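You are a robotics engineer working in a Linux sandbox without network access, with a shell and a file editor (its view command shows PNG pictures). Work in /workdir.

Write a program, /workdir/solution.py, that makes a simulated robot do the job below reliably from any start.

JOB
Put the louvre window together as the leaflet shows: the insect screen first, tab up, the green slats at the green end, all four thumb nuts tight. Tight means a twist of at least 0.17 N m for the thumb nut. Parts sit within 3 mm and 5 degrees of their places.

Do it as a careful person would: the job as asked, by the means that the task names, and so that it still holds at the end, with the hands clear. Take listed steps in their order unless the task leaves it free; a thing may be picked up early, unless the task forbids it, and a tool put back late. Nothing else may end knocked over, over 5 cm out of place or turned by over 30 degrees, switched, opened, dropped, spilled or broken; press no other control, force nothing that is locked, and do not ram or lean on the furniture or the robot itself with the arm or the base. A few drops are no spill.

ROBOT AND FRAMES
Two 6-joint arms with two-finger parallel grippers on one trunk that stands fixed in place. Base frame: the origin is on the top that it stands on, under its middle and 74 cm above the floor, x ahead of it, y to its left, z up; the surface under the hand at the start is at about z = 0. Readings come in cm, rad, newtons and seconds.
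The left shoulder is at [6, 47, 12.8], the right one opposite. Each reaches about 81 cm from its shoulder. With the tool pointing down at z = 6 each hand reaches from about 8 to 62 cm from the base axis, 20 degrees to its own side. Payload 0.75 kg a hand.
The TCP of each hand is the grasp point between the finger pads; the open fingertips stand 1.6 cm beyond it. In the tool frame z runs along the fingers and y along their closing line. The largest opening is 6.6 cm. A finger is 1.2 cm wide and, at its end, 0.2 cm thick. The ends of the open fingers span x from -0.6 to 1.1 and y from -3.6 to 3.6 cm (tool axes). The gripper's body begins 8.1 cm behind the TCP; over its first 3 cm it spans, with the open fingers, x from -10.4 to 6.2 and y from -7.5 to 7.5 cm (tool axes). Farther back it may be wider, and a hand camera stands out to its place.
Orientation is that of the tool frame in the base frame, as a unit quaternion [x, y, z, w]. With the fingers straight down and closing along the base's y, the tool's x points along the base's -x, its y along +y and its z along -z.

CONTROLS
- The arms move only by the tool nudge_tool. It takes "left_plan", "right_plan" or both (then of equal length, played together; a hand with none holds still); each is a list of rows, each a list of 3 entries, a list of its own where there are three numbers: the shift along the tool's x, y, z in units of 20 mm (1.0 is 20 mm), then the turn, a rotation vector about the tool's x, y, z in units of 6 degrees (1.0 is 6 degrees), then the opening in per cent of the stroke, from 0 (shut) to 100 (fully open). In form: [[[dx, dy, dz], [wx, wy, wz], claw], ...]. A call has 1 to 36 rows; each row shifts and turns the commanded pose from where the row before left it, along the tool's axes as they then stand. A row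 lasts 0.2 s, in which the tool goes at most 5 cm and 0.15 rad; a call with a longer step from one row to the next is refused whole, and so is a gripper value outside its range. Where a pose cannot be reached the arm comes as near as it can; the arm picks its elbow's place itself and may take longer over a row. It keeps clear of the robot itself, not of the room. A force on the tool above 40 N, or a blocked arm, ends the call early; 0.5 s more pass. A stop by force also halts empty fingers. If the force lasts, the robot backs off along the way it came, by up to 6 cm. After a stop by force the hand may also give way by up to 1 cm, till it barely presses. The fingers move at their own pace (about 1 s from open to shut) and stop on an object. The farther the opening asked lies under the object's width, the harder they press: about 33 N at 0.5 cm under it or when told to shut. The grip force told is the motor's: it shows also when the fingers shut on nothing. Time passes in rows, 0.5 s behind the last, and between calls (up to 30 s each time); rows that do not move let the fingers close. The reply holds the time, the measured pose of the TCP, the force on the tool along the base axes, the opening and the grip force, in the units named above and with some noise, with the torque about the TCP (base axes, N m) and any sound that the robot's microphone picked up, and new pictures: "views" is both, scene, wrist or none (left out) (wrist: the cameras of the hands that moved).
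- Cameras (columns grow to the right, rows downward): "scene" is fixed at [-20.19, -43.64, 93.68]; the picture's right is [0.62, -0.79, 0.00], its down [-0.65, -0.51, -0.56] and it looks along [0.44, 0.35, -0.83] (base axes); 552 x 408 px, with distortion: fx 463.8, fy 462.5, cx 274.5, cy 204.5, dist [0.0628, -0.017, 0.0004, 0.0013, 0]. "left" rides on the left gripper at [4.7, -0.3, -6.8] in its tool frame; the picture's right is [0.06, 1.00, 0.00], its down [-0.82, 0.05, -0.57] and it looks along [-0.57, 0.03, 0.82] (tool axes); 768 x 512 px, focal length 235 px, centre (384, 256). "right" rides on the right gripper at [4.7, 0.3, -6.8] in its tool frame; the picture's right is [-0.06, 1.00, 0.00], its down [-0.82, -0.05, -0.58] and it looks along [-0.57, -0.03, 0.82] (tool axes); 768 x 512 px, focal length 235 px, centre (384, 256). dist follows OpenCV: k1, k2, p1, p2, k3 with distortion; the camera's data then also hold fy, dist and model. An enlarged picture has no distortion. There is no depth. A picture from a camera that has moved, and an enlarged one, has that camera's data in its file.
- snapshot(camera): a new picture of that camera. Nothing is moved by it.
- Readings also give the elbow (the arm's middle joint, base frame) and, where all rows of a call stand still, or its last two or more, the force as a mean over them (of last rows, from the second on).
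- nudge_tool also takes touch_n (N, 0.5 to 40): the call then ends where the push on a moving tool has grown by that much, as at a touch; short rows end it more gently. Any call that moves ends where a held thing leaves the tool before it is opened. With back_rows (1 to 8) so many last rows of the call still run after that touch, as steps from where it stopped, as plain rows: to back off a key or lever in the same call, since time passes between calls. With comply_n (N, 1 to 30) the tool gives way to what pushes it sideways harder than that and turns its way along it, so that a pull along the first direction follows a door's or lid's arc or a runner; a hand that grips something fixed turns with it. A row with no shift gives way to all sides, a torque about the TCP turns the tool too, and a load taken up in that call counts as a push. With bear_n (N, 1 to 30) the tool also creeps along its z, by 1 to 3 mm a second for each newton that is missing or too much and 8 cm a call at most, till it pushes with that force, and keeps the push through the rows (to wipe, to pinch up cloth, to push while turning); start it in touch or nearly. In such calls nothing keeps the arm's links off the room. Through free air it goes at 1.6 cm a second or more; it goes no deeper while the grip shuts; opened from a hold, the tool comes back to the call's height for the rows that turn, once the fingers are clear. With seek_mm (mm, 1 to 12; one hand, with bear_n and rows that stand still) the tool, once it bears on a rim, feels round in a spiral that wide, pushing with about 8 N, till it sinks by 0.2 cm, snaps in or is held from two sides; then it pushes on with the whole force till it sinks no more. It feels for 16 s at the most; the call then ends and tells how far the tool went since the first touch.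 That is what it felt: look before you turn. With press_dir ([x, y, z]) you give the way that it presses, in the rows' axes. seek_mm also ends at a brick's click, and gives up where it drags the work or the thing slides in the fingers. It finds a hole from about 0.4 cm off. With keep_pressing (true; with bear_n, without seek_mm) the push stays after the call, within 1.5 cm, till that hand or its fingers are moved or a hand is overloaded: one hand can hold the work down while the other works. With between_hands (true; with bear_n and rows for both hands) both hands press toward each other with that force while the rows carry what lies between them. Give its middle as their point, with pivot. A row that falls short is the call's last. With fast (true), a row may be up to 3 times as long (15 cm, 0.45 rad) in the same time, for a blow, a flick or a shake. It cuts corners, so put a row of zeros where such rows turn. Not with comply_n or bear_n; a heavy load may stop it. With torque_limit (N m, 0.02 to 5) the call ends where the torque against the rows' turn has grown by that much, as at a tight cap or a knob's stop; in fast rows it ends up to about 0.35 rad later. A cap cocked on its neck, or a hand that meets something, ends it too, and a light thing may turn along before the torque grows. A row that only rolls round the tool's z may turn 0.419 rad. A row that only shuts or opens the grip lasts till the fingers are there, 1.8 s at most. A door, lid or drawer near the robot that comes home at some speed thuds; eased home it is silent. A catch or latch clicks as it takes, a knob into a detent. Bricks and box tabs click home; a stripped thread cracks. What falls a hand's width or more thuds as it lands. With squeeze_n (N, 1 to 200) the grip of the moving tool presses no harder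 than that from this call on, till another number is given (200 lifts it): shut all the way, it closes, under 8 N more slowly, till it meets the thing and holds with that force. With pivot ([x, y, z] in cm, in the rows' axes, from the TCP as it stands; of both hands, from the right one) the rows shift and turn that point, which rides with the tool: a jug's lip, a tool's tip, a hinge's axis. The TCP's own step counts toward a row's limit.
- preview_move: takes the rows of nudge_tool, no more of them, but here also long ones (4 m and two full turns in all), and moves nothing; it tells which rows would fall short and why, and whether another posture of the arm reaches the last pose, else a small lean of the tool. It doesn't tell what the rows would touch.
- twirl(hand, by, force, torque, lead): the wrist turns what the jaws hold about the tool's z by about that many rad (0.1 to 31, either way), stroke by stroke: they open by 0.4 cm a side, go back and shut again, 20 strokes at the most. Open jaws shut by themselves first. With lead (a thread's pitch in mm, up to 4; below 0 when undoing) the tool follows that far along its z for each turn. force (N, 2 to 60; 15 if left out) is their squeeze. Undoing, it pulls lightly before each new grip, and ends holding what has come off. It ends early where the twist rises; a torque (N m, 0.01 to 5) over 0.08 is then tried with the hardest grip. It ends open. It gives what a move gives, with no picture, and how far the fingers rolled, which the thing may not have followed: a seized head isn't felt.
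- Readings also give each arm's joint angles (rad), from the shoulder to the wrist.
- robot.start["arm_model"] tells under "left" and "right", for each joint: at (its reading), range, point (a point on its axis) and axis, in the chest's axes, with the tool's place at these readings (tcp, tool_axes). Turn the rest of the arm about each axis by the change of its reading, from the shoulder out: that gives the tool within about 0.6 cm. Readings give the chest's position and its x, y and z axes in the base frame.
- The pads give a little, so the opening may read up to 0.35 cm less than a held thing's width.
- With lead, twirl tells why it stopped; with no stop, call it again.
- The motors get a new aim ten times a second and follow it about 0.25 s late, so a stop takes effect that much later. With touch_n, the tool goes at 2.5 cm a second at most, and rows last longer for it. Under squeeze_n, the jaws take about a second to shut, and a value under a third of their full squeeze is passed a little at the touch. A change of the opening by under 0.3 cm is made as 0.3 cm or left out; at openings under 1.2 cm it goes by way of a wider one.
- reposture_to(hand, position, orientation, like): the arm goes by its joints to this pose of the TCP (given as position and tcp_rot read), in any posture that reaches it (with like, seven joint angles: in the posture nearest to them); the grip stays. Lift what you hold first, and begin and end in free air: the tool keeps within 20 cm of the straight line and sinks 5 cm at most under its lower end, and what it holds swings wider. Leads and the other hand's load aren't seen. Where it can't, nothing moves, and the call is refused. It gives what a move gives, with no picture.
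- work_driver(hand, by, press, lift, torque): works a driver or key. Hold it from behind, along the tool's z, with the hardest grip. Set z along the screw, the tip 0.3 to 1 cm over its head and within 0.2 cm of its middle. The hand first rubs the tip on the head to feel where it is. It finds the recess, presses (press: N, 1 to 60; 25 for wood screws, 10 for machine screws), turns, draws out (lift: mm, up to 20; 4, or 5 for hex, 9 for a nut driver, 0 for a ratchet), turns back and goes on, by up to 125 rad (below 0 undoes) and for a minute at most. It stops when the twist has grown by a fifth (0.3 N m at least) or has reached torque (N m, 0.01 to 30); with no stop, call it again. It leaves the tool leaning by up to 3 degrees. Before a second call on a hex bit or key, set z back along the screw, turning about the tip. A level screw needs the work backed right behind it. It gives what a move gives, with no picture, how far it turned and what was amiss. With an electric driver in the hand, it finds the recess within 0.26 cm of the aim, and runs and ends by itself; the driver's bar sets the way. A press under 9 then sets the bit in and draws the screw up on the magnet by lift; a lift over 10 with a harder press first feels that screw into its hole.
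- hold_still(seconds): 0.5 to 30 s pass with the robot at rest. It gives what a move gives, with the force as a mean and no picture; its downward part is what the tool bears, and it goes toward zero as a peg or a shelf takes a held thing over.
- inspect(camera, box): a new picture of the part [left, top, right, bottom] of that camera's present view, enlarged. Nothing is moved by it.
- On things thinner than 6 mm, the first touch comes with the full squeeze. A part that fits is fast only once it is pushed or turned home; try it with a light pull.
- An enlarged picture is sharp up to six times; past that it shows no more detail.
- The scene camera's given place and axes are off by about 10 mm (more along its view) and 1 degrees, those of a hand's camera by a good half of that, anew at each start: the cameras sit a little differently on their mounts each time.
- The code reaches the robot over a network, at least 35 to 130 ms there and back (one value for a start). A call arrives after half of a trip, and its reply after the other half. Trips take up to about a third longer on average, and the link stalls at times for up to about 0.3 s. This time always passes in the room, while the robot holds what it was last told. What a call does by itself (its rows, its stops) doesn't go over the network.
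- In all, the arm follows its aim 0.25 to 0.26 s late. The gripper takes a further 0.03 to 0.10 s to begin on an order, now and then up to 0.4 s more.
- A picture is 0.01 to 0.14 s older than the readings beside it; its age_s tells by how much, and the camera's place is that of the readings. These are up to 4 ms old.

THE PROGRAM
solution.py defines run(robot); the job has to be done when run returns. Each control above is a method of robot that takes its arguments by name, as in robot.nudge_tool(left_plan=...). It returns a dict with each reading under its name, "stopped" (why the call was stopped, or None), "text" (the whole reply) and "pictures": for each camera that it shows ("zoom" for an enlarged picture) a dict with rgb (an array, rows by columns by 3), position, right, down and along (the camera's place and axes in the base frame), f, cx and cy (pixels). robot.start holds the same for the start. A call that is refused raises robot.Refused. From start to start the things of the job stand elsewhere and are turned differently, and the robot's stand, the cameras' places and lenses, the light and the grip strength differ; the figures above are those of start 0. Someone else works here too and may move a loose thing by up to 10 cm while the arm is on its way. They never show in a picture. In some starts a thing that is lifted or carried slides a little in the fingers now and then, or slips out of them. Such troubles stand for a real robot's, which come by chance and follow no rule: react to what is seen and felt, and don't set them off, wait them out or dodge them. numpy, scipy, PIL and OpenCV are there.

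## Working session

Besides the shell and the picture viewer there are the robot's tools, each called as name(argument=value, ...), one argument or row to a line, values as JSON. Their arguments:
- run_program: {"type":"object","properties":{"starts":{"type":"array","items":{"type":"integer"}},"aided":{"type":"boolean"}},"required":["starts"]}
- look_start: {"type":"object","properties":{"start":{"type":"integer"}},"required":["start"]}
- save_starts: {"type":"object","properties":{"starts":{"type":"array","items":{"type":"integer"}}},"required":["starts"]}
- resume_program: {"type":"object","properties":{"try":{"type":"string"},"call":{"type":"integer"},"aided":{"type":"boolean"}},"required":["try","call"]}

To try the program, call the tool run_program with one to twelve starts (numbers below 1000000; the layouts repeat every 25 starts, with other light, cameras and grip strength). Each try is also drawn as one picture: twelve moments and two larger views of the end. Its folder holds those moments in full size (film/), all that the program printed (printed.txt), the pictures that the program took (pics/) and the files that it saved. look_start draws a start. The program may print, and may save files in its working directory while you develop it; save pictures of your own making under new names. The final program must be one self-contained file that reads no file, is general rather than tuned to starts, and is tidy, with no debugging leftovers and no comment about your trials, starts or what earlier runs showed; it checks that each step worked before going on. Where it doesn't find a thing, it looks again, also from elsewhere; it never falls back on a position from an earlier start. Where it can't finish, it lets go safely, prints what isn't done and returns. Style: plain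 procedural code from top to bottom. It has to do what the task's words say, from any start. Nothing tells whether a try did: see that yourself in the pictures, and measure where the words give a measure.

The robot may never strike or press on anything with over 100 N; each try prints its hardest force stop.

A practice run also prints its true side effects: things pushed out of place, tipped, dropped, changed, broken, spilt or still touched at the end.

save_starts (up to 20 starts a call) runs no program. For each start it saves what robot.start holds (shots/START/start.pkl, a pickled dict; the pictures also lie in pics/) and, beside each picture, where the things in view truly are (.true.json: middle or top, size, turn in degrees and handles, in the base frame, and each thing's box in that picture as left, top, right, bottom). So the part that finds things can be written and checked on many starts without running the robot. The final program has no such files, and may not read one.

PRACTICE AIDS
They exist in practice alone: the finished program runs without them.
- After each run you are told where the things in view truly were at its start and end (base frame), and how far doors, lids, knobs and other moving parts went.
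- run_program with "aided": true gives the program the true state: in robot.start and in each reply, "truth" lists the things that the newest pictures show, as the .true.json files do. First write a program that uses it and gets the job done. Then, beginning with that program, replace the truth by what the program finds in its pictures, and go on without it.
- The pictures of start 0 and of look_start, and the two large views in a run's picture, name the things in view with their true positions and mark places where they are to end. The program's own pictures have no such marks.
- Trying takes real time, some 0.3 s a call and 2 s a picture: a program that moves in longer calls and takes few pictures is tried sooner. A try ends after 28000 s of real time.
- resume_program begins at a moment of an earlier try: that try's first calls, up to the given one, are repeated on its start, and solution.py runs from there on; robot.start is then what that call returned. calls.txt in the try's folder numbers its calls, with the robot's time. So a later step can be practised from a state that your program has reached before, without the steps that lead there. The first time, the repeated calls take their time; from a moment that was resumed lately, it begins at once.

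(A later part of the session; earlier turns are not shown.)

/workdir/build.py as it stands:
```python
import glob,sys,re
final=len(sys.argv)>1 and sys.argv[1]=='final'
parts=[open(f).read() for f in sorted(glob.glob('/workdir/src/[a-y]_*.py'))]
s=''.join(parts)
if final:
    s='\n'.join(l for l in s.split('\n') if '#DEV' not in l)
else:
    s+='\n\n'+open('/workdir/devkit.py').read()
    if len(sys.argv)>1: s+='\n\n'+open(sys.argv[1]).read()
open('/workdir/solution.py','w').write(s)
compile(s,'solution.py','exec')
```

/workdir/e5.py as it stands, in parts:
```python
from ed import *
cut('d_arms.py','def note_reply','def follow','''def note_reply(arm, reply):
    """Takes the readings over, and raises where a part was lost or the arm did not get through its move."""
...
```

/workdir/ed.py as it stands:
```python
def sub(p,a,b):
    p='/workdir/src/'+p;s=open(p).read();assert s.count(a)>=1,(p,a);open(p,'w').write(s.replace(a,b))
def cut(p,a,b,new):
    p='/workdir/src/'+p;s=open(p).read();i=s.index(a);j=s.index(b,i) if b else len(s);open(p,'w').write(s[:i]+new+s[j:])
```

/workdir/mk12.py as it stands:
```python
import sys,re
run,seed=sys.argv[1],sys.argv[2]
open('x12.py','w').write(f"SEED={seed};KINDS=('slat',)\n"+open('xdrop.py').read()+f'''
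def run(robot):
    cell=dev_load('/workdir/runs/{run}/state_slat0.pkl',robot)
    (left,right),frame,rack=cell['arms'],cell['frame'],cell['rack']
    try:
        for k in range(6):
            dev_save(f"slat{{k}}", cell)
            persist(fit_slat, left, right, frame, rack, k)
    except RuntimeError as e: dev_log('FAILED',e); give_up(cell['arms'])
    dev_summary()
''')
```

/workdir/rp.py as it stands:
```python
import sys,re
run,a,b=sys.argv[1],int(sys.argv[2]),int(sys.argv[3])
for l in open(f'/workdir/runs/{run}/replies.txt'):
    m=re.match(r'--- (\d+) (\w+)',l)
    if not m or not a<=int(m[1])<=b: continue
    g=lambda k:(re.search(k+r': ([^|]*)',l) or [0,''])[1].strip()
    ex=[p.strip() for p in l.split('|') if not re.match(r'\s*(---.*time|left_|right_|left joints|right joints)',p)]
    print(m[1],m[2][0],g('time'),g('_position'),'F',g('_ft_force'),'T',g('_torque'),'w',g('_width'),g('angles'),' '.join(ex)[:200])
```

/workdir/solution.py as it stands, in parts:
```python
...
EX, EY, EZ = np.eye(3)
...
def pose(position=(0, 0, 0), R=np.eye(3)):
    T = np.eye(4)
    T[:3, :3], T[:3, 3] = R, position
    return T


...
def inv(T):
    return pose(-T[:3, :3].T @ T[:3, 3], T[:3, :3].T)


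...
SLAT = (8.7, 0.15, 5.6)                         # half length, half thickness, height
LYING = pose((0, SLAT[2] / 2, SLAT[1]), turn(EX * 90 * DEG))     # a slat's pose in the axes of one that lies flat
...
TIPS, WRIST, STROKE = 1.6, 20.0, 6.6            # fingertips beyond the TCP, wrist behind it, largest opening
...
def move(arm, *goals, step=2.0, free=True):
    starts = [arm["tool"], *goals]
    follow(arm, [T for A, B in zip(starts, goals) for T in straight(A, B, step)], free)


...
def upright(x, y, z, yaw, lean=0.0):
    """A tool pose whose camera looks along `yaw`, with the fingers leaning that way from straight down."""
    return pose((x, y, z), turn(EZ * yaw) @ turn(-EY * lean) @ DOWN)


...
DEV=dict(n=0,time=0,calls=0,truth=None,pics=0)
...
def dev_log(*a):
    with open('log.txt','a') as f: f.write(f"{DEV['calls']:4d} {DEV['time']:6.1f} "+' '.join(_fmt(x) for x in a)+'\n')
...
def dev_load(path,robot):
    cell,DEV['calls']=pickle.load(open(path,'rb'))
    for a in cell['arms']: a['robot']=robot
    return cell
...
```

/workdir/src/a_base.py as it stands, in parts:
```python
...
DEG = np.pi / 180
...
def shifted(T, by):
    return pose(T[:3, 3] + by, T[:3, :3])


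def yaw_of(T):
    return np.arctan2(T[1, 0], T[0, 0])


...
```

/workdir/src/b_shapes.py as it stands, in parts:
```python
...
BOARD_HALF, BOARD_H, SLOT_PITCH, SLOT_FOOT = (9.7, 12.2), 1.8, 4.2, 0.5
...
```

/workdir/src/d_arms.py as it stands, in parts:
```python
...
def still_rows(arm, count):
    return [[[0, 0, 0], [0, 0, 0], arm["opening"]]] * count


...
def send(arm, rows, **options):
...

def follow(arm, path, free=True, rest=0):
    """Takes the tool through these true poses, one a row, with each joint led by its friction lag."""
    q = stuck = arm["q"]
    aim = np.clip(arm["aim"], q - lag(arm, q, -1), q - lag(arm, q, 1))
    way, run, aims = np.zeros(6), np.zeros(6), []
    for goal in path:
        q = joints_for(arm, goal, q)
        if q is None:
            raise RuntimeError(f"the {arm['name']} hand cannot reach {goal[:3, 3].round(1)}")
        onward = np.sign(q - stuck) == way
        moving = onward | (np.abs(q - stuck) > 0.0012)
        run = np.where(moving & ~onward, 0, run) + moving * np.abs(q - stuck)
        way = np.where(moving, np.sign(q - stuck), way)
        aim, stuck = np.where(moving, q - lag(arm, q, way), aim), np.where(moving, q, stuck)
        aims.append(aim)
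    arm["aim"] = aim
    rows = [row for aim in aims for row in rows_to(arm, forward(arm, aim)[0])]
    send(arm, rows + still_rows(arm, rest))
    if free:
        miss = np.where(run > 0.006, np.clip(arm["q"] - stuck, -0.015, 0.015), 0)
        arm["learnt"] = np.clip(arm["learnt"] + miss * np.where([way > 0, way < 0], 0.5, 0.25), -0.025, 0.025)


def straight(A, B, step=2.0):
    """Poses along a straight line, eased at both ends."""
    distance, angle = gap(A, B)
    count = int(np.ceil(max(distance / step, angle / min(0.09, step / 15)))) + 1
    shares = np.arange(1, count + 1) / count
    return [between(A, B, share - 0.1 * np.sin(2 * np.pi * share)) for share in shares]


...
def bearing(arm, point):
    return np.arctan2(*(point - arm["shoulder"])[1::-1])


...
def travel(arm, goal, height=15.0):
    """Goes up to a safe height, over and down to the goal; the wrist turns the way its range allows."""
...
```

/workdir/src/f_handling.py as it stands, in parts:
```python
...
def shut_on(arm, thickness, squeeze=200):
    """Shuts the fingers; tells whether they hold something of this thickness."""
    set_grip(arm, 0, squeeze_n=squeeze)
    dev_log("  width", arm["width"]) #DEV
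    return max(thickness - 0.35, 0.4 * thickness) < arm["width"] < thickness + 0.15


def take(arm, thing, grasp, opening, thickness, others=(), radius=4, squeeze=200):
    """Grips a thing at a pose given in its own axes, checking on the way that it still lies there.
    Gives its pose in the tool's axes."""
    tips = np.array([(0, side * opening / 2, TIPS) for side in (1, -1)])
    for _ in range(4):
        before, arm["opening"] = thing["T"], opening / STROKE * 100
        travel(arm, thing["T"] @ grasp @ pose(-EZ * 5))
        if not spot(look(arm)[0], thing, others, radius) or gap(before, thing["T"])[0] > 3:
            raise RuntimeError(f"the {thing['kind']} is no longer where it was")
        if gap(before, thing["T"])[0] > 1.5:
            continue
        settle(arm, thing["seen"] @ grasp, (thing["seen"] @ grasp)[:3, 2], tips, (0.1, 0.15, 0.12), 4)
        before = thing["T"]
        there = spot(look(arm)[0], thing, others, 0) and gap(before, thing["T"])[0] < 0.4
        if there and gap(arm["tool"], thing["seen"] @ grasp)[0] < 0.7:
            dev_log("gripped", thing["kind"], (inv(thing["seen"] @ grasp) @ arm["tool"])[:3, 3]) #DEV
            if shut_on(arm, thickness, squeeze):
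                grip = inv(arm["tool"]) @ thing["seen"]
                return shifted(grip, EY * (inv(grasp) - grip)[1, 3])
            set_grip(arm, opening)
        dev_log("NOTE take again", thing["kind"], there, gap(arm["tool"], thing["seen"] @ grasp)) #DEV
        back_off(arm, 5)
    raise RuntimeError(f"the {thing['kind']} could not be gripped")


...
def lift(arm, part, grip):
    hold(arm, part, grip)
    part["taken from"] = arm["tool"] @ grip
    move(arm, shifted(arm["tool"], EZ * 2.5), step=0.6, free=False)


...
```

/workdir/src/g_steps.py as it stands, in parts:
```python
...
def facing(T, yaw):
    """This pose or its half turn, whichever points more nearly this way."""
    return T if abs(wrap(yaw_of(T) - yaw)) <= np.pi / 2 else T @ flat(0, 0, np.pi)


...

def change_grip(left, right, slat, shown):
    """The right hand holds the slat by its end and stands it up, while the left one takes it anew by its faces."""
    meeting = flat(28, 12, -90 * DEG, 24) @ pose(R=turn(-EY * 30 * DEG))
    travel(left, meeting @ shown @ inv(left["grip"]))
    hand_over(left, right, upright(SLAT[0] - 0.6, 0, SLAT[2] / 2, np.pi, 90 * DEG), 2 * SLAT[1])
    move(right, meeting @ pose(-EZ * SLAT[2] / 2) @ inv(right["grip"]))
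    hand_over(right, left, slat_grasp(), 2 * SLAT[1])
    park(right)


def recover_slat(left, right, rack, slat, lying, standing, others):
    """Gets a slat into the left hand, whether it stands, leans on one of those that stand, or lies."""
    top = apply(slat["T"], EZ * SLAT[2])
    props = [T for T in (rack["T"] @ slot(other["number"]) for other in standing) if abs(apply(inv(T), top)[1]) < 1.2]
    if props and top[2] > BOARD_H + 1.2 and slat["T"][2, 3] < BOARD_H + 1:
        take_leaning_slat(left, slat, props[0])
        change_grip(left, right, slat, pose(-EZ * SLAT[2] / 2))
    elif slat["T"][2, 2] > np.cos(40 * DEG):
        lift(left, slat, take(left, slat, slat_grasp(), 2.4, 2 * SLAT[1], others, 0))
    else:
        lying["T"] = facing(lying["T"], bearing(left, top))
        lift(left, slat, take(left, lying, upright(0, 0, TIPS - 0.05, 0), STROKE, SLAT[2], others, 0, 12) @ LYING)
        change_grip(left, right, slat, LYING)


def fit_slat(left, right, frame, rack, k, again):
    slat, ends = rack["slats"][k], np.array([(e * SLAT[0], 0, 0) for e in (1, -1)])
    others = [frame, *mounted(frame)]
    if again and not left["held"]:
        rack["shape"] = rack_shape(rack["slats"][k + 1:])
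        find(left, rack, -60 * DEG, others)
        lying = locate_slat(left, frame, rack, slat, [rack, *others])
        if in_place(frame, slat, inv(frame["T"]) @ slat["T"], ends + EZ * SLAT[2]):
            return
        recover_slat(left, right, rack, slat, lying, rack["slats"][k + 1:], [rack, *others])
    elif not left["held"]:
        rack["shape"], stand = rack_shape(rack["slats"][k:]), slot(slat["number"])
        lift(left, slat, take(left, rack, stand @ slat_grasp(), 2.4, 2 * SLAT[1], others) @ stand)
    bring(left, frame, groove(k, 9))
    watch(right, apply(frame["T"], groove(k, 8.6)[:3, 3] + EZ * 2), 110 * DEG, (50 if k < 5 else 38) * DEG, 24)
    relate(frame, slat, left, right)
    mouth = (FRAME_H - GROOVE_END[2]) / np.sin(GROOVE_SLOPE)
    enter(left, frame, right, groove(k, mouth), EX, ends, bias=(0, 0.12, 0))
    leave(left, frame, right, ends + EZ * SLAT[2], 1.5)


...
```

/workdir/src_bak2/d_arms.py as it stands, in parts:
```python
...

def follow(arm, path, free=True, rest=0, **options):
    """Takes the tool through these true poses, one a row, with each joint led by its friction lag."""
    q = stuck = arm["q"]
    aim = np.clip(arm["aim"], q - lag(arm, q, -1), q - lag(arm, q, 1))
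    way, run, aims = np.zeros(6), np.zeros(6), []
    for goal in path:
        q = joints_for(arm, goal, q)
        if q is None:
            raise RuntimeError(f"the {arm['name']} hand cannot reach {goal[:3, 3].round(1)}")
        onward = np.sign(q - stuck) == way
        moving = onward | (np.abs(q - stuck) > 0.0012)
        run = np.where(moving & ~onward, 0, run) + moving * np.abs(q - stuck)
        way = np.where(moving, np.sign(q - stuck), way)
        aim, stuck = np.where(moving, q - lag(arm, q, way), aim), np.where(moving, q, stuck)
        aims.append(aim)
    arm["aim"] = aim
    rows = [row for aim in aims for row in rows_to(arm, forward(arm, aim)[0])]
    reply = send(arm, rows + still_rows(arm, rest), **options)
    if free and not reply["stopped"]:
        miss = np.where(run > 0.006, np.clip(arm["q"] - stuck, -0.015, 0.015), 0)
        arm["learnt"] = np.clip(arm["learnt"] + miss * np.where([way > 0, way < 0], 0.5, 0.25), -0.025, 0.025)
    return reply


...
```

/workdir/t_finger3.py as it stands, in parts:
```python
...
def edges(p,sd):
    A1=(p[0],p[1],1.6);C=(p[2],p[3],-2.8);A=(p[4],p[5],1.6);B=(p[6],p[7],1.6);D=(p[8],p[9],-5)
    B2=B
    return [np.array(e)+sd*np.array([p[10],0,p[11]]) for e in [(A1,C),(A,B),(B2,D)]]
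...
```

```bash
cd /workdir && sed -n 160,172p runs/045_start8/log.txt | cut -c1-260; ls runs/045_start8/o | sed -n 1,200p | grep -E "^027" ; ls runs/045_start8 runs/045_start8/film
```

```text
 271  563.4   locate (0.36 232) [12.78 25.00 5.16] [-9.16 -7.98 83.09] from [12.21 25.42 6.10]
 271  563.4   locate (0.35 228) [12.46 22.37 5.06] [7.26 3.55 -94.87] from [11.96 22.17 6.10]
 271  563.4   locate (0.36 209) [11.74 22.12 7.07] [14.14 2.98 85.30] from [11.71 22.17 7.20]
 271  563.4   locate (0.33 216) [12.18 26.56 7.29] [6.33 7.22 82.80] from [11.96 26.17 7.20]
 271  563.4   locate (0.37 209) [11.68 22.11 7.28] [-2.92 16.39 -92.97] from [11.71 22.17 7.20]
 271  563.4 NOTE located slat (0.93 230) [13.48 22.85 1.10] [-18.23 -16.27 82.25]
 271  563.4 left slat [17.23 31.85 20.57]
 274  573.4 spot slat 50.60 ((0.93 93 [13.46 22.81] -96.50))
 275  576.2   settle [0.13 0.03 0.51] [9.14 -14.66 -6.15 11.11 16.51 -5.80]
 275  576.2 STOP left stopped in row 9 (left hand): the force on the tool passed its limit at 50 N (the readings are from after the stop); the commanded pose is now the measured one
 276  578.5 NOTE retry the left hand was stopped on its way
 286  597.8 spot frame 305.25 ((0.70 555 [25.00 -6.38] -90.81) (0.69 555 [24.99 -6.38] -90.86) (0.69 545 [24.92 -6.41] -90.72))
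 291  608.7 spot rack 184.25 ((0.78 334 [27.59 20.83] -96.57) (0.78 334 [27.59 20.81] -96.55) (0.43 291 [15.17 22.32] -96.60))
0271_4loc.jpg
0271_4loc.pkl
0274_5.jpg
0274_5.pkl
runs/045_start8:
calls.txt
film
film.png
log.txt
o
pics
printed.txt
replies.txt
solution.py
state_slat0.pkl
state_slat1.pkl
state_slat2.pkl

runs/045_start8/film:
00_213s.png
01_238s.png
02_282s.png
03_315s.png
04_351s.png
05_391s.png
06_469s.png
07_522s.png
08_580s.png
09_645s.png
10_759s.png
11_815s.png
```

View /workdir/runs/045_start8/o/0271_4loc.jpg

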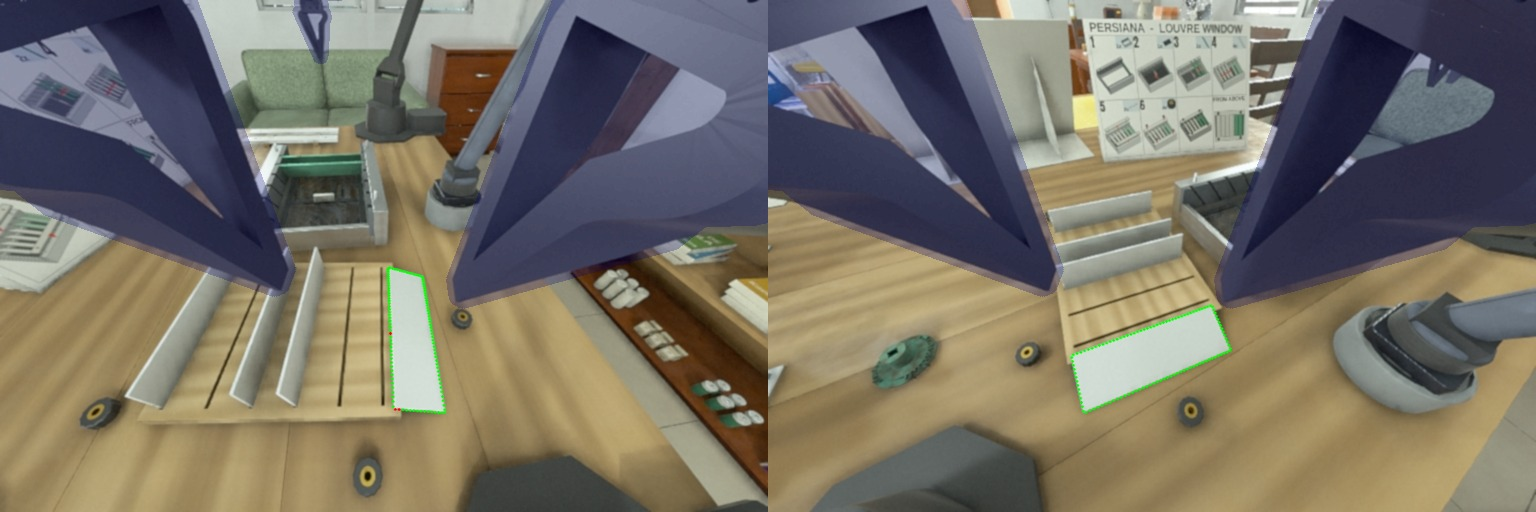

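```bash
cd /workdir && cat ed.py && python3 - <<'E'
from ed import *
sub('src/f_handling.py','''def take(arm, thing, grasp, opening, thickness, others=(), radius=4, squeeze=200):
    """Grips a thing at a pose given in its own axes, checking on the way that it still lies there.
    Gives its pose in the tool's axes."""''','''def take(arm, thing, grasp, opening, thickness, others=(), radius=4, by_edges=False):
    """Grips a thing at a pose given in its own axes, checking on the way that it still lies there; a thin one is
    taken gently by its edges, with the fingertips on what it lies on. Gives its pose in the tool's axes."""''')
sub('src/f_handling.py','''            if shut_on(arm, thickness, squeeze):
                grip''','''            if by_edges:
                move(arm, thing["seen"] @ grasp @ pose(EZ * 0.4), step=0.1, free=False)
                dev_log("  pressed", (inv(thing["seen"] @ grasp) @ arm["tool"])[:3, 3], DEV["reply"][arm["name"] + "_ft_force"]) #DEV
            if shut_on(arm, thickness, 15 if by_edges else 200):
                grip''')
sub('src/g_steps.py','''        lift(left, slat, take(left, lying, upright(0, 0, TIPS - 0.05, 0), STROKE, SLAT[2], others, 0, 12) @ LYING)
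''','''        slope = lying["T"][2, 1]
        grasp = upright(0, np.clip(slope, -0.2, 0.2), TIPS + 0.25 + 0.5 * abs(slope), 0)
        lift(left, slat, take(left, lying, grasp, STROKE, SLAT[2], others, 0, by_edges=True) @ LYING)
''')
E
cat > x13.py <<'E'
def run(robot):
    cell=dev_load('/workdir/runs/045_start8/state_slat2.pkl',robot)
    (left,right),frame,rack=cell['arms'],cell['frame'],cell['rack']
E
grep -n "SAVED" runs/045_start8/log.txt; python3 mk12.py 034_start8 3; head -1 runs/045_start8/solution.py; grep -n "^SEED" runs/045_start8/solution.py
```

```text
def sub(p,a,b):
    p='/workdir/src/'+p;s=open(p).read();assert s.count(a)>=1,(p,a);open(p,'w').write(s.replace(a,b))
def cut(p,a,b,new):
    p='/workdir/src/'+p;s=open(p).read();i=s.index(a);j=s.index(b,i) if b else len(s);open(p,'w').write(s[:i]+new+s[j:])
1:  95    0.0 SAVED slat0
71: 181  379.5 SAVED slat1
117: 237  494.5 SAVED slat2
import cv2
1682:SEED=1;KINDS=('slat',)Traceback (most recent call last):
  File "<stdin>", line 2, in <module>
  File "/workdir/ed.py", line 2, in sub
    p='/workdir/src/'+p;s=open(p).read();assert s.count(a)>=1,(p,a);open(p,'w').write(s.replace(a,b))
                          ~~~~^^^
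FileNotFoundError: [Errno 2] No such file or directory: '/workdir/src/src/f_handling.py'
```

```bash
cd /workdir && python3 - <<'E'
from ed import *
sub('f_handling.py','''def take(arm, thing, grasp, opening, thickness, others=(), radius=4, squeeze=200):
    """Grips a thing at a pose given in its own axes, checking on the way that it still lies there.
    Gives its pose in the tool's axes."""''','''def take(arm, thing, grasp, opening, thickness, others=(), radius=4, by_edges=False):
    """Grips a thing at a pose given in its own axes, checking on the way that it still lies there; a thin one is
    taken gently by its edges, with the fingertips on what it lies on. Gives its pose in the tool's axes."""''')
sub('f_handling.py','''            if shut_on(arm, thickness, squeeze):
                grip''','''            if by_edges:
                move(arm, thing["seen"] @ grasp @ pose(EZ * 0.4), step=0.1, free=False)
                dev_log("  pressed", (inv(thing["seen"] @ grasp) @ arm["tool"])[:3, 3], DEV["reply"][arm["name"] + "_ft_force"]) #DEV
            if shut_on(arm, thickness, 15 if by_edges else 200):
                grip''')
sub('g_steps.py','''        lift(left, slat, take(left, lying, upright(0, 0, TIPS - 0.05, 0), STROKE, SLAT[2], others, 0, 12) @ LYING)
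''','''        slope = lying["T"][2, 1]
        grasp = upright(0, np.clip(slope, -0.2, 0.2), TIPS + 0.25 + 0.5 * abs(slope), 0)
        lift(left, slat, take(left, lying, grasp, STROKE, SLAT[2], others, 0, by_edges=True) @ LYING)
''')
E
python3 mk12.py 034_start8 1 && python3 build.py x12.py
```

```text
(no output)
```

resume_program(
  try="034_start8",
  call=95,
  aided=true,
)

```text
start 8: the program ran to its end; ended at 923 s after 341 calls; force stops 0; side effects: none; picture: runs/046_start8/film.png
truly, at the start (base frame, cm): louvre frame middle [36.0, -3.7, 4.4], turned -92.0 degrees; insect screen middle [35.5, -24.9, 1.0], turned -91.0 degrees; white slat middle [16.7, 22.2, 3.3], turned -97.0 degrees; white slat middle [25.0, 21.1, 3.3], turned -97.0 degrees; white slat middle [29.2, 20.6, 3.3], turned -97.0 degrees; white slat middle [37.5, 19.6, 3.3], turned -97.0 degrees; green slat middle [20.8, 21.6, 3.3], turned -97.0 degrees; green slat middle [33.3, 20.1, 3.3], turned -97.0 degrees; cover strip middle [35.0, -38.8, 1.6], turned -93.0 degrees; cover strip middle [34.7, -45.0, 1.6], turned -93.0 degrees; thumb nut middle [6.6, 22.7, 0.8], turned -9.0 degrees; thumb nut middle [19.8, 35.6, 0.8], turned -54.0 degrees; thumb nut middle [44.7, 27.6, 0.8], turned -111.0 degrees; thumb nut middle [50.2, 34.3, 0.8], turned 85.0 degrees; slat board middle [27.1, 20.9, 0.9], turned -97.0 degrees; leaflet middle [67.1, -12.3, 13.3], turned -105.0 degrees
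truly, at the end (base frame, cm): louvre frame middle [24.5, -6.4, 4.4], turned 179.0 degrees; insect screen middle [24.6, -6.6, 1.5], turned 179.0 degrees; white slat middle [17.3, 21.5, 3.3], turned -97.0 degrees; white slat middle [25.7, 20.4, 3.3], turned -97.0 degrees; white slat middle [29.8, 20.0, 3.3], turned -97.0 degrees; white slat middle [38.1, 19.0, 3.3], turned -97.0 degrees; green slat middle [22.7, 21.0, 2.0], turned -97.0 degrees; green slat middle [33.9, 19.5, 3.3], turned -97.0 degrees; cover strip middle [35.0, -38.8, 1.6], turned -93.0 degrees; cover strip middle [34.7, -45.0, 1.6], turned -93.0 degrees; thumb nut middle [6.6, 22.7, 0.8], turned -9.0 degrees; thumb nut middle [19.8, 35.6, 0.8], turned -54.0 degrees; thumb nut middle [44.7, 27.6, 0.8], turned -111.0 degrees; thumb nut middle [50.2, 34.3, 0.8], turned 85.0 degrees; corroded impeller middle [26.0, 48.0, 1.2], turned -70.0 degrees; strip rest middle [34.8, -41.9, 0.6], turned -93.0 degrees
 107 NOTE DROP slat 1 6.33 ((22.10 21.80 2.00) -97.00 90 (1.80 2.10))
 137 NOTE take again slat True (0.24 0.02)
 148 NOTE take again slat True (0.24 0.02)
 158 NOTE take again slat True (0.18 0.01)
 168 NOTE take again slat True (0.28 0.02)
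 169 NOTE retry the slat could not be gripped
 202 NOTE take again slat True (0.24 0.02)
 212 NOTE take again slat True (0.26 0.02)
 224 NOTE take again slat True (0.26 0.01)
 235 NOTE take again slat True (0.21 0.02)
 236 NOTE retry the slat could not be gripped
 266 NOTE take again slat True (0.17 0.01)
 276 NOTE take again slat True (0.14 0.01)
 286 NOTE take again slat True (0.16 0.01)
 296 NOTE take again slat True (0.31 0.01)
 297 NOTE retry the slat could not be gripped
 330 NOTE take again slat True (0.26 0.02)
 342 NOTE take again slat True (0.19 0.02)
 353 NOTE take again slat True (0.19 0.02)
 363 NOTE take again slat True (0.24 0.01)
 364 NOTE retry the slat could not be gripped
 397 NOTE take again slat True (0.28 0.02)
 408 NOTE take again slat True (0.25 0.02)
 418 NOTE take again slat True (0.23 0.02)
 428 NOTE take again slat True (0.28 0.02)
 429 NOTE retry the slat could not be gripped
 429 FAILED the slat could not be gripped
```

```bash
cd /workdir && sed -n 45,75p runs/046_start8/log.txt | cut -c1-200; python3 rp.py 046_start8 131 148
```

```text
 128  274.7   locate (0.42 216) [19.46 20.95 7.04] [15.79 14.10 82.45] from [19.81 20.99 7.20]
 128  274.7   locate (0.42 216) [19.45 20.93 7.05] [-14.56 16.32 -95.66] from [19.56 20.74 7.20]
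 128  274.7   locate (0.39 232) [19.84 24.17 7.05] [15.70 14.23 82.37] from [20.31 24.24 7.20]
 128  274.7 NOTE located slat (0.87 218) [22.43 21.65 1.64] [2.18 1.99 83.36]
 128  274.7 left slat [7.94 37.38 24.36]
 131  284.4 spot slat 51.15 ((0.83 95 [22.33 21.51] -96.49))
 132  287.3   settle [0.05 0.04 0.10] [1.83 -3.88 0.90 -2.61 2.00 -3.33]
 134  288.9 spot slat 48.40 ((0.78 87 [22.37 21.59] -96.61))
 134  288.9 gripped slat [-0.08 -0.06 -0.02]
 135  290.9   pressed [-0.13 0.02 0.00] (-4.40 2.80 23.70)
 136  296.7   width 5.84
 137  298.0 NOTE take again slat True (0.24 0.02)
 141  304.5 spot slat 51.15 ((0.77 93 [22.40 21.53] -96.51))
 142  307.5   settle [0.06 0.07 0.13] [0.83 -3.36 -0.62 -2.93 -0.92 6.34]
 143  310.1   settle [0.06 0.04 0.11] [-0.60 -3.63 0.33 0.19 4.18 -2.64]
 145  311.8 spot slat 48.95 ((0.73 89 [22.43 21.56] -96.62))
 145  311.8 gripped slat [0.02 -0.05 -0.04]
 146  313.7   pressed [-0.11 0.10 -0.00] (-3.60 4.00 27.00)
 147  319.5   width 5.84
 148  320.7 NOTE take again slat True (0.24 0.02)
 152  327.3 spot slat 51.15 ((0.78 93 [22.42 21.49] -96.50))
 153  330.2   settle [0.01 0.00 0.11] [1.28 -2.73 -1.08 -2.50 2.84 0.64]
 155  331.9 spot slat 48.40 ((0.74 87 [22.47 21.52] -96.65))
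 155  331.9 gripped slat [-0.04 -0.03 -0.03]
 156  333.8   pressed [-0.05 0.00 -0.01] (-2.30 3.10 24.40)
 157  339.6   width 5.82
 158  340.8 NOTE take again slat True (0.18 0.01)
 162  347.4 spot slat 51.15 ((0.76 94 [22.43 21.43] -96.59))
 163  350.3   settle [0.10 0.00 0.11] [3.24 -1.82 -1.86 -2.84 0.87 7.33]
 165  351.9 spot slat 47.85 ((0.80 54 [22.48 21.46] -96.54))
 165  351.9 gripped slat [-0.13 -0.03 -0.04]
131 l 284.4 [22.67, 21.74, 8.3] F [1.0, 0.0, -0.7] T [-0.01, -0.02, -0.05] w 6.58 [0.984, -0.037, 0.0, 2.121, 0.005, 1.094, -0.778] 
132 l 287.3 [22.24, 21.56, 3.53] F [-0.1, 2.0, 14.0] T [0.14, -0.38, 0.06] w 6.55 [0.998, 0.054, 0.0, 2.201, 0.009, 0.92, -0.784] 
133 l 288.1 [22.25, 21.56, 3.53] F [-1.1, 1.4, 4.1] T [0.03, -0.17, 0.01] w 6.55 [0.998, 0.054, 0.0, 2.201, 0.009, 0.918, -0.782] 
134 l 288.9 [22.25, 21.55, 3.53] F [-1.4, -0.3, 1.5] T [0.02, -0.05, -0.01] w 6.58 [0.998, 0.054, 0.0, 2.201, 0.009, 0.918, -0.782] 
135 l 290.9 [22.32, 21.49, 3.5] F [-4.4, 2.8, 23.7] T [0.31, -0.63, 0.15] w 6.49 [0.997, 0.054, 0.0, 2.201, 0.01, 0.913, -0.78] 
136 l 296.7 [22.51, 21.46, 3.48] F [-1.0, -0.9, 21.2] T [0.21, -0.58, 0.02] w 5.84 [0.991, 0.052, 0.0, 2.204, 0.012, 0.902, -0.791] 
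137 l 298.0 [22.33, 21.38, 3.51] F [-5.0, 0.6, 23.1] T [0.18, -0.68, 0.02] w 6.51 [0.991, 0.052, 0.0, 2.204, 0.021, 0.904, -0.785] 
138 l 299.8 [22.72, 21.5, 8.44] F [-0.4, 0.3, -2.8] T [-0.11, -0.06, 0.0] w 6.6 [0.983, -0.042, 0.0, 2.122, 0.014, 1.08, -0.78] 
139 l 302.9 [22.56, 21.65, 8.33] F [1.2, -0.2, 1.4] T [0.09, 0.0, 0.04] w 6.6 [0.988, -0.038, 0.0, 2.122, 0.007, 1.091, -0.78] 
140 l 303.7 [22.53, 21.69, 8.25] F [0.5, 1.3, -0.2] T [-0.01, 0.0, 0.0] w 6.6 [0.988, -0.038, 0.0, 2.124, 0.007, 1.089, -0.782] 
141 l 304.5 [22.54, 21.68, 8.26] F [0.2, 0.2, -1.1] T [-0.02, -0.01, -0.01] w 6.6 [0.988, -0.038, 0.0, 2.124, 0.007, 1.089, -0.782] 
142 l 307.5 [22.41, 21.51, 3.53] F [0.5, 2.8, 17.9] T [0.18, -0.49, 0.15] w 6.55 [0.993, 0.056, 0.0, 2.199, 0.01, 0.915, -0.778] 
143 l 310.1 [22.33, 21.62, 3.52] F [-0.7, 5.4, 10.3] T [0.01, -0.37, 0.15] w 6.6 [0.993, 0.054, 0.0, 2.199, 0.01, 0.92, -0.784] 
144 l 310.9 [22.33, 21.61, 3.52] F [0.7, 1.2, 3.9] T [0.09, -0.12, 0.03] w 6.58 [0.995, 0.054, 0.0, 2.199, 0.01, 0.92, -0.782] 
145 l 311.8 [22.33, 21.61, 3.52] F [0.3, 0.4, 3.2] T [0.09, -0.03, 0.03] w 6.6 [0.995, 0.054, 0.0, 2.199, 0.01, 0.92, -0.782] 
146 l 313.7 [22.45, 21.46, 3.48] F [-3.6, 4.0, 27.0] T [0.31, -0.73, 0.23] w 6.51 [0.995, 0.054, 0.0, 2.201, 0.009, 0.909, -0.777] 
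147 l 319.5 [22.52, 21.42, 3.47] F [-1.5, 0.6, 23.4] T [0.26, -0.66, 0.07] w 5.84 [0.99, 0.054, 0.0, 2.203, 0.014, 0.901, -0.791] 
148 l 320.7 [22.36, 21.35, 3.5] F [-3.2, 1.4, 23.8] T [0.19, -0.72, 0.19] w 6.51 [0.995, 0.052, 0.0, 2.203, 0.016, 0.902, -0.78] 
```

```bash
cd /workdir && grep -H "NOTE lost\|NOTE slid\|slipped" runs/0[0-3]*/log.txt | cut -c1-200 | head -40; grep -l "left the tool\|leaves the tool\|slipped" runs/*/replies.txt
```

```text
runs/034_start13/log.txt: 109  235.8 NOTE slid slat [-0.47 -0.02 -1.56] [-0.31 3.97 0.45]
runs/034_start14/log.txt: 304  595.5 NOTE slid slat [0.36 -0.02 -0.50] [0.98 -2.61 -0.05]
runs/034_start4/log.txt: 111  230.9 NOTE lost slat [24.05 22.73 15.64] from [24.03 22.60 5.89]
runs/034_start4/log.txt: 111  230.9 NOTE retry the slat slipped out of the fingers
runs/034_start4/log.txt: 149  301.6 NOTE slid slat [-0.91 0.01 0.79] [0.03 4.14 0.04]
runs/034_start4/log.txt: 314  616.2 NOTE lost strip [31.86 -46.27 12.33] from [31.99 -46.28 2.89]
runs/034_start4/log.txt: 314  616.2 NOTE retry the strip slipped out of the fingers
runs/038_start7/log.txt: 471  949.0 NOTE lost nut [24.19 0.73 18.66] from [34.44 3.67 7.92]
runs/038_start7/log.txt: 471  949.0 NOTE retry the nut slipped out of the fingers
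runs/030_start0/replies.txt
runs/033_start11/replies.txt
runs/033_start14/replies.txt
runs/034_start4/replies.txt
runs/038_start7/replies.txt
```

```bash
cd /workdir && for r in 030_start0 033_start11 033_start14 034_start4 038_start7; do echo == $r; grep -n "left the tool\|leaves the tool\|slipped" runs/$r/replies.txt | sed 's/|.*stopped/ stopped/' | cut -c1-260; done; sed -n '/^ 111/,/^ 150/p' runs/034_start4/log.txt | cut -c1-200 | head -30; grep -n "NOTE\|FAILED" runs/038_start7/log.txt | cut -c1-200
```

```text
== 030_start0
186:--- 489 left time: 924.8  stopped in row 2 (left hand): the held thing left the tool; the commanded pose is now the measured one
== 033_start11
275:--- 275 right time: 549.9  stopped in row 6 (right hand): the held thing left the tool; the commanded pose is now the measured one
== 033_start14
64:--- 64 right time: 137.4  stopped in row 6 (right hand): the held thing left the tool; the commanded pose is now the measured one
== 034_start4
111:--- 111 left time: 230.9  stopped in row 5 (left hand): the held thing left the tool; the commanded pose is now the measured one
314:--- 314 right time: 616.2  stopped in row 5 (right hand): the held thing left the tool; the commanded pose is now the measured one
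== 038_start7
176:--- 471 left time: 949.0  stopped in row 8 (left hand): the held thing left the tool; the commanded pose is now the measured one
 111  230.9 NOTE lost slat [24.05 22.73 15.64] from [24.03 22.60 5.89]
 111  230.9 NOTE retry the slat slipped out of the fingers
 120  246.6 spot frame 294.80 ((0.66 536 [24.95 -5.14] -84.68) (0.66 536 [24.97 -5.08] -84.73) (0.66 536 [24.99 -5.08] -84.75))
 125  258.7 spot rack 131.45 ((0.73 240 [30.56 20.95] -84.16) (0.73 240 [30.55 20.94] -84.18) (0.66 180 [30.36 22.66] -84.23))
 126  262.0   settle [0.02 0.00 0.09] [-2.14 -0.97 4.96 2.92 -7.68 -4.20]
 128  263.5 spot rack 63.25 ((0.54 118 [30.57 20.92] -84.27))
 132  269.1 spot rack 122.65 ((0.69 240 [30.56 20.98] -84.27) (0.69 240 [30.58 20.96] -84.22) (0.69 240 [30.58 20.94] -84.20))
 133  272.4   settle [0.04 0.01 0.08] [1.49 2.49 0.09 -0.88 -2.37 2.64]
 135  273.9 spot rack 61.60 ((0.54 119 [30.57 20.93] -84.18))
 139  279.5 spot rack 132.00 ((0.70 240 [30.55 20.95] -84.27) (0.70 240 [30.54 20.94] -84.29) (0.60 175 [30.05 25.90] -84.61))
 140  282.8   settle [0.04 0.01 0.02] [0.25 -4.37 6.07 -1.88 -7.76 1.48]
 142  284.3 spot rack 64.90 ((0.55 119 [30.59 20.93] -84.11))
 143  285.7 gripped rack 0.21 [0.08 -0.07 -0.06]
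 149  301.6 relate slat ((0.61 639) (0.77 149)) off place [-1.19 0.45 9.45] [1.04 4.68 0.24] grip [-1.44 0.01 4.67] [-0.03 -4.14 -0.04] frame [25.13 -5.10 0.01] [-0.05 -0.37 -84.73]
 149  301.6 NOTE slid slat [-0.91 0.01 0.79] [0.03 4.14 0.04]
 150  304.7   settle [0.09 0.28 0.27] [0.19 6.41 -2.34 2.35 4.37 -1.08]
84: 432  869.4 NOTE to the board [17.25 37.03] -8.27 False
113: 466  936.1 NOTE retry the nut is not where it should be
115: 471  949.0 NOTE lost nut [24.19 0.73 18.66] from [34.44 3.67 7.92]
116: 471  949.0 NOTE retry the nut slipped out of the fingers
141: 516 1034.6 NOTE retry the nut is no longer where it was
164: 559 1118.2 NOTE retry the nut is no longer where it was
185: 601 1199.6 NOTE retry the nut is no longer where it was
209: 645 1285.1 NOTE retry the nut is no longer where it was
```

```bash
cd /workdir && python3 - <<'E'
from ed import *
sub('f_handling.py','''                move(arm, thing["seen"] @ grasp @ pose(EZ * 0.4), step=0.1, free=False)
''','''                send(arm, still_rows(arm, 8), bear_n=3)
''')
sub('d_arms.py','def follow(arm, path, free=True, rest=0):','def follow(arm, path, free=True, rest=0, **options):')
sub('d_arms.py','send(arm, rows + still_rows(arm, rest))','send(arm, rows + still_rows(arm, rest), **options)')
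cut('g_steps.py','''        lying["T"] = facing(lying["T"], bearing(left, top))''','''

def fit_slat''','''        lift(left, slat, take_lying_slat(left, rack, lying, others) @ LYING)
        change_grip(left, right, slat, LYING)
''')
sub('g_steps.py','''def change_grip(''','''def take_lying_slat(left, rack, lying, others):
    """Takes a slat by its long edges. On the board, where its neighbours leave the fingers no room, the fingertips
    first drag it lengthwise till its end is clear."""
    lying["T"], end = facing(lying["T"], bearing(left, lying["T"][:3, 3])), 0.0
    slope, (along, _, height) = lying["T"][2, 1], (inv(facing(rack["T"], yaw_of(lying["T"]))) @ lying["T"])[:3, 3]
    if height > BOARD_H - 0.4 and abs(slope) < 0.1:
        end, left["opening"] = -4.5, 60.0
        pressing, pull = lying["T"] @ upright(0, 0, TIPS + 0.6, 90 * DEG), -lying["T"][:3, 0] * (7 + along)
        travel(left, pressing)
        send(left, still_rows(left, 8), bear_n=3)
        dev_log("  bearing", (inv(pressing) @ left["tool"])[:3, 3], DEV["reply"]["left_ft_force"]) #DEV
        follow(left, straight(left["tool"], shifted(left["tool"], pull), 0.4), free=False, bear_n=3)
        dev_log("  dragged", (inv(pressing) @ left["tool"])[:3, 3], DEV["reply"]["left_ft_force"]) #DEV
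        lying["T"] = shifted(lying["T"], pull)
    grasp = upright(end, np.clip(slope, -0.2, 0.2), TIPS + 0.4 + 0.5 * abs(slope), 0)
    return take(left, lying, grasp, STROKE, SLAT[2], others, 0, by_edges=True)


def change_grip(''')
E
grep -n "SAVED" runs/046_start8/log.txt
cat > x13.py <<'E'
def run(robot):
    cell=dev_load('/workdir/runs/046_start8/state_slat0.pkl',robot)
E
python3 build.py x12.py
```

```text
1:  95    0.0 SAVED slat0
```

resume_program(
  try="034_start8",
  call=95,
  aided=true,
)

```text
start 8: the program ran to its end; ended at 1498 s after 620 calls; force stops 0; side effects: none; picture: runs/047_start8/film.png
truly, at the start (base frame, cm): louvre frame middle [36.0, -3.7, 4.4], turned -92.0 degrees; insect screen middle [35.5, -24.9, 1.0], turned -91.0 degrees; white slat middle [16.7, 22.2, 3.3], turned -97.0 degrees; white slat middle [25.0, 21.1, 3.3], turned -97.0 degrees; white slat middle [29.2, 20.6, 3.3], turned -97.0 degrees; white slat middle [37.5, 19.6, 3.3], turned -97.0 degrees; green slat middle [20.8, 21.6, 3.3], turned -97.0 degrees; green slat middle [33.3, 20.1, 3.3], turned -97.0 degrees; cover strip middle [35.0, -38.8, 1.6], turned -93.0 degrees; cover strip middle [34.7, -45.0, 1.6], turned -93.0 degrees; thumb nut middle [6.6, 22.7, 0.8], turned -9.0 degrees; thumb nut middle [19.8, 35.6, 0.8], turned -54.0 degrees; thumb nut middle [44.7, 27.6, 0.8], turned -111.0 degrees; thumb nut middle [50.2, 34.3, 0.8], turned 85.0 degrees; slat board middle [27.1, 20.9, 0.9], turned -97.0 degrees; leaflet middle [67.1, -12.3, 13.3], turned -105.0 degrees
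truly, at the end (base frame, cm): louvre frame middle [24.5, -6.4, 4.4], turned 179.0 degrees; insect screen middle [24.6, -6.6, 1.5], turned 179.0 degrees; white slat middle [24.3, -8.3, 4.8], turned -1.0 degrees; white slat middle [24.5, -4.4, 4.8], turned -1.0 degrees; white slat middle [24.7, -0.5, 4.8], turned -1.0 degrees; white slat middle [24.8, 3.4, 4.8], turned -1.0 degrees; green slat middle [24.2, -16.1, 4.8], turned -1.0 degrees; green slat middle [24.4, -12.2, 4.8], turned -1.0 degrees; cover strip middle [35.0, -38.8, 1.6], turned -93.0 degrees; cover strip middle [34.7, -45.0, 1.6], turned -93.0 degrees; thumb nut middle [6.6, 22.7, 0.8], turned -9.0 degrees; thumb nut middle [19.8, 35.6, 0.8], turned -54.0 degrees; thumb nut middle [44.7, 27.6, 0.8], turned -111.0 degrees; thumb nut middle [50.2, 34.3, 0.8], turned 85.0 degrees; slat board middle [25.4, 23.3, 0.9], turned -98.0 degrees; leaflet middle [67.1, -12.3, 13.3], turned -105.0 degrees
 107 NOTE DROP slat 1 6.33 ((22.90 21.70 3.50) -97.00 52 (1.60 5.50))
 195 NOTE DROP slat 4 5.66 ((31.40 20.50 3.50) -97.00 52 (1.60 5.50))
 282 NOTE DROP slat 0 4.97 ((13.60 22.80 1.30) -97.00 115 (0.00 2.60))
 312 STOP left stopped in row 5 (left hand): the held thing left the tool; the commanded pose is now the measured
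 313 NOTE retry the left hand was stopped on its way
 314 NOTE lost slat [13.53 22.23 4.42] from [16.43 22.18 2.43]
 314 NOTE retry the slat slipped out of the fingers
 394 NOTE DROP slat 2 4.82 ((22.70 22.00 2.00) -96.00 90 (1.80 2.10))
 481 NOTE DROP slat 3 4.04 ((29.50 21.70 4.60) -98.00 0 (1.80 7.40))
 516 NOTE take again slat True (0.70 0.03)
 520 NOTE retry the slat is no longer where it was
 555 NOTE take again slat True (0.71 0.02)
 566 NOTE take again slat True (0.67 0.02)
 579 NOTE take again slat True (0.39 0.01)
 583 STOP left short
 584 NOTE retry the left hand was stopped on its way
 612 STOP left short
 613 NOTE retry the left hand was stopped on its way
 670 NOTE DROP slat 5 3.26 ((35.80 21.40 4.70) -97.00 1 (1.90 7.50))
```

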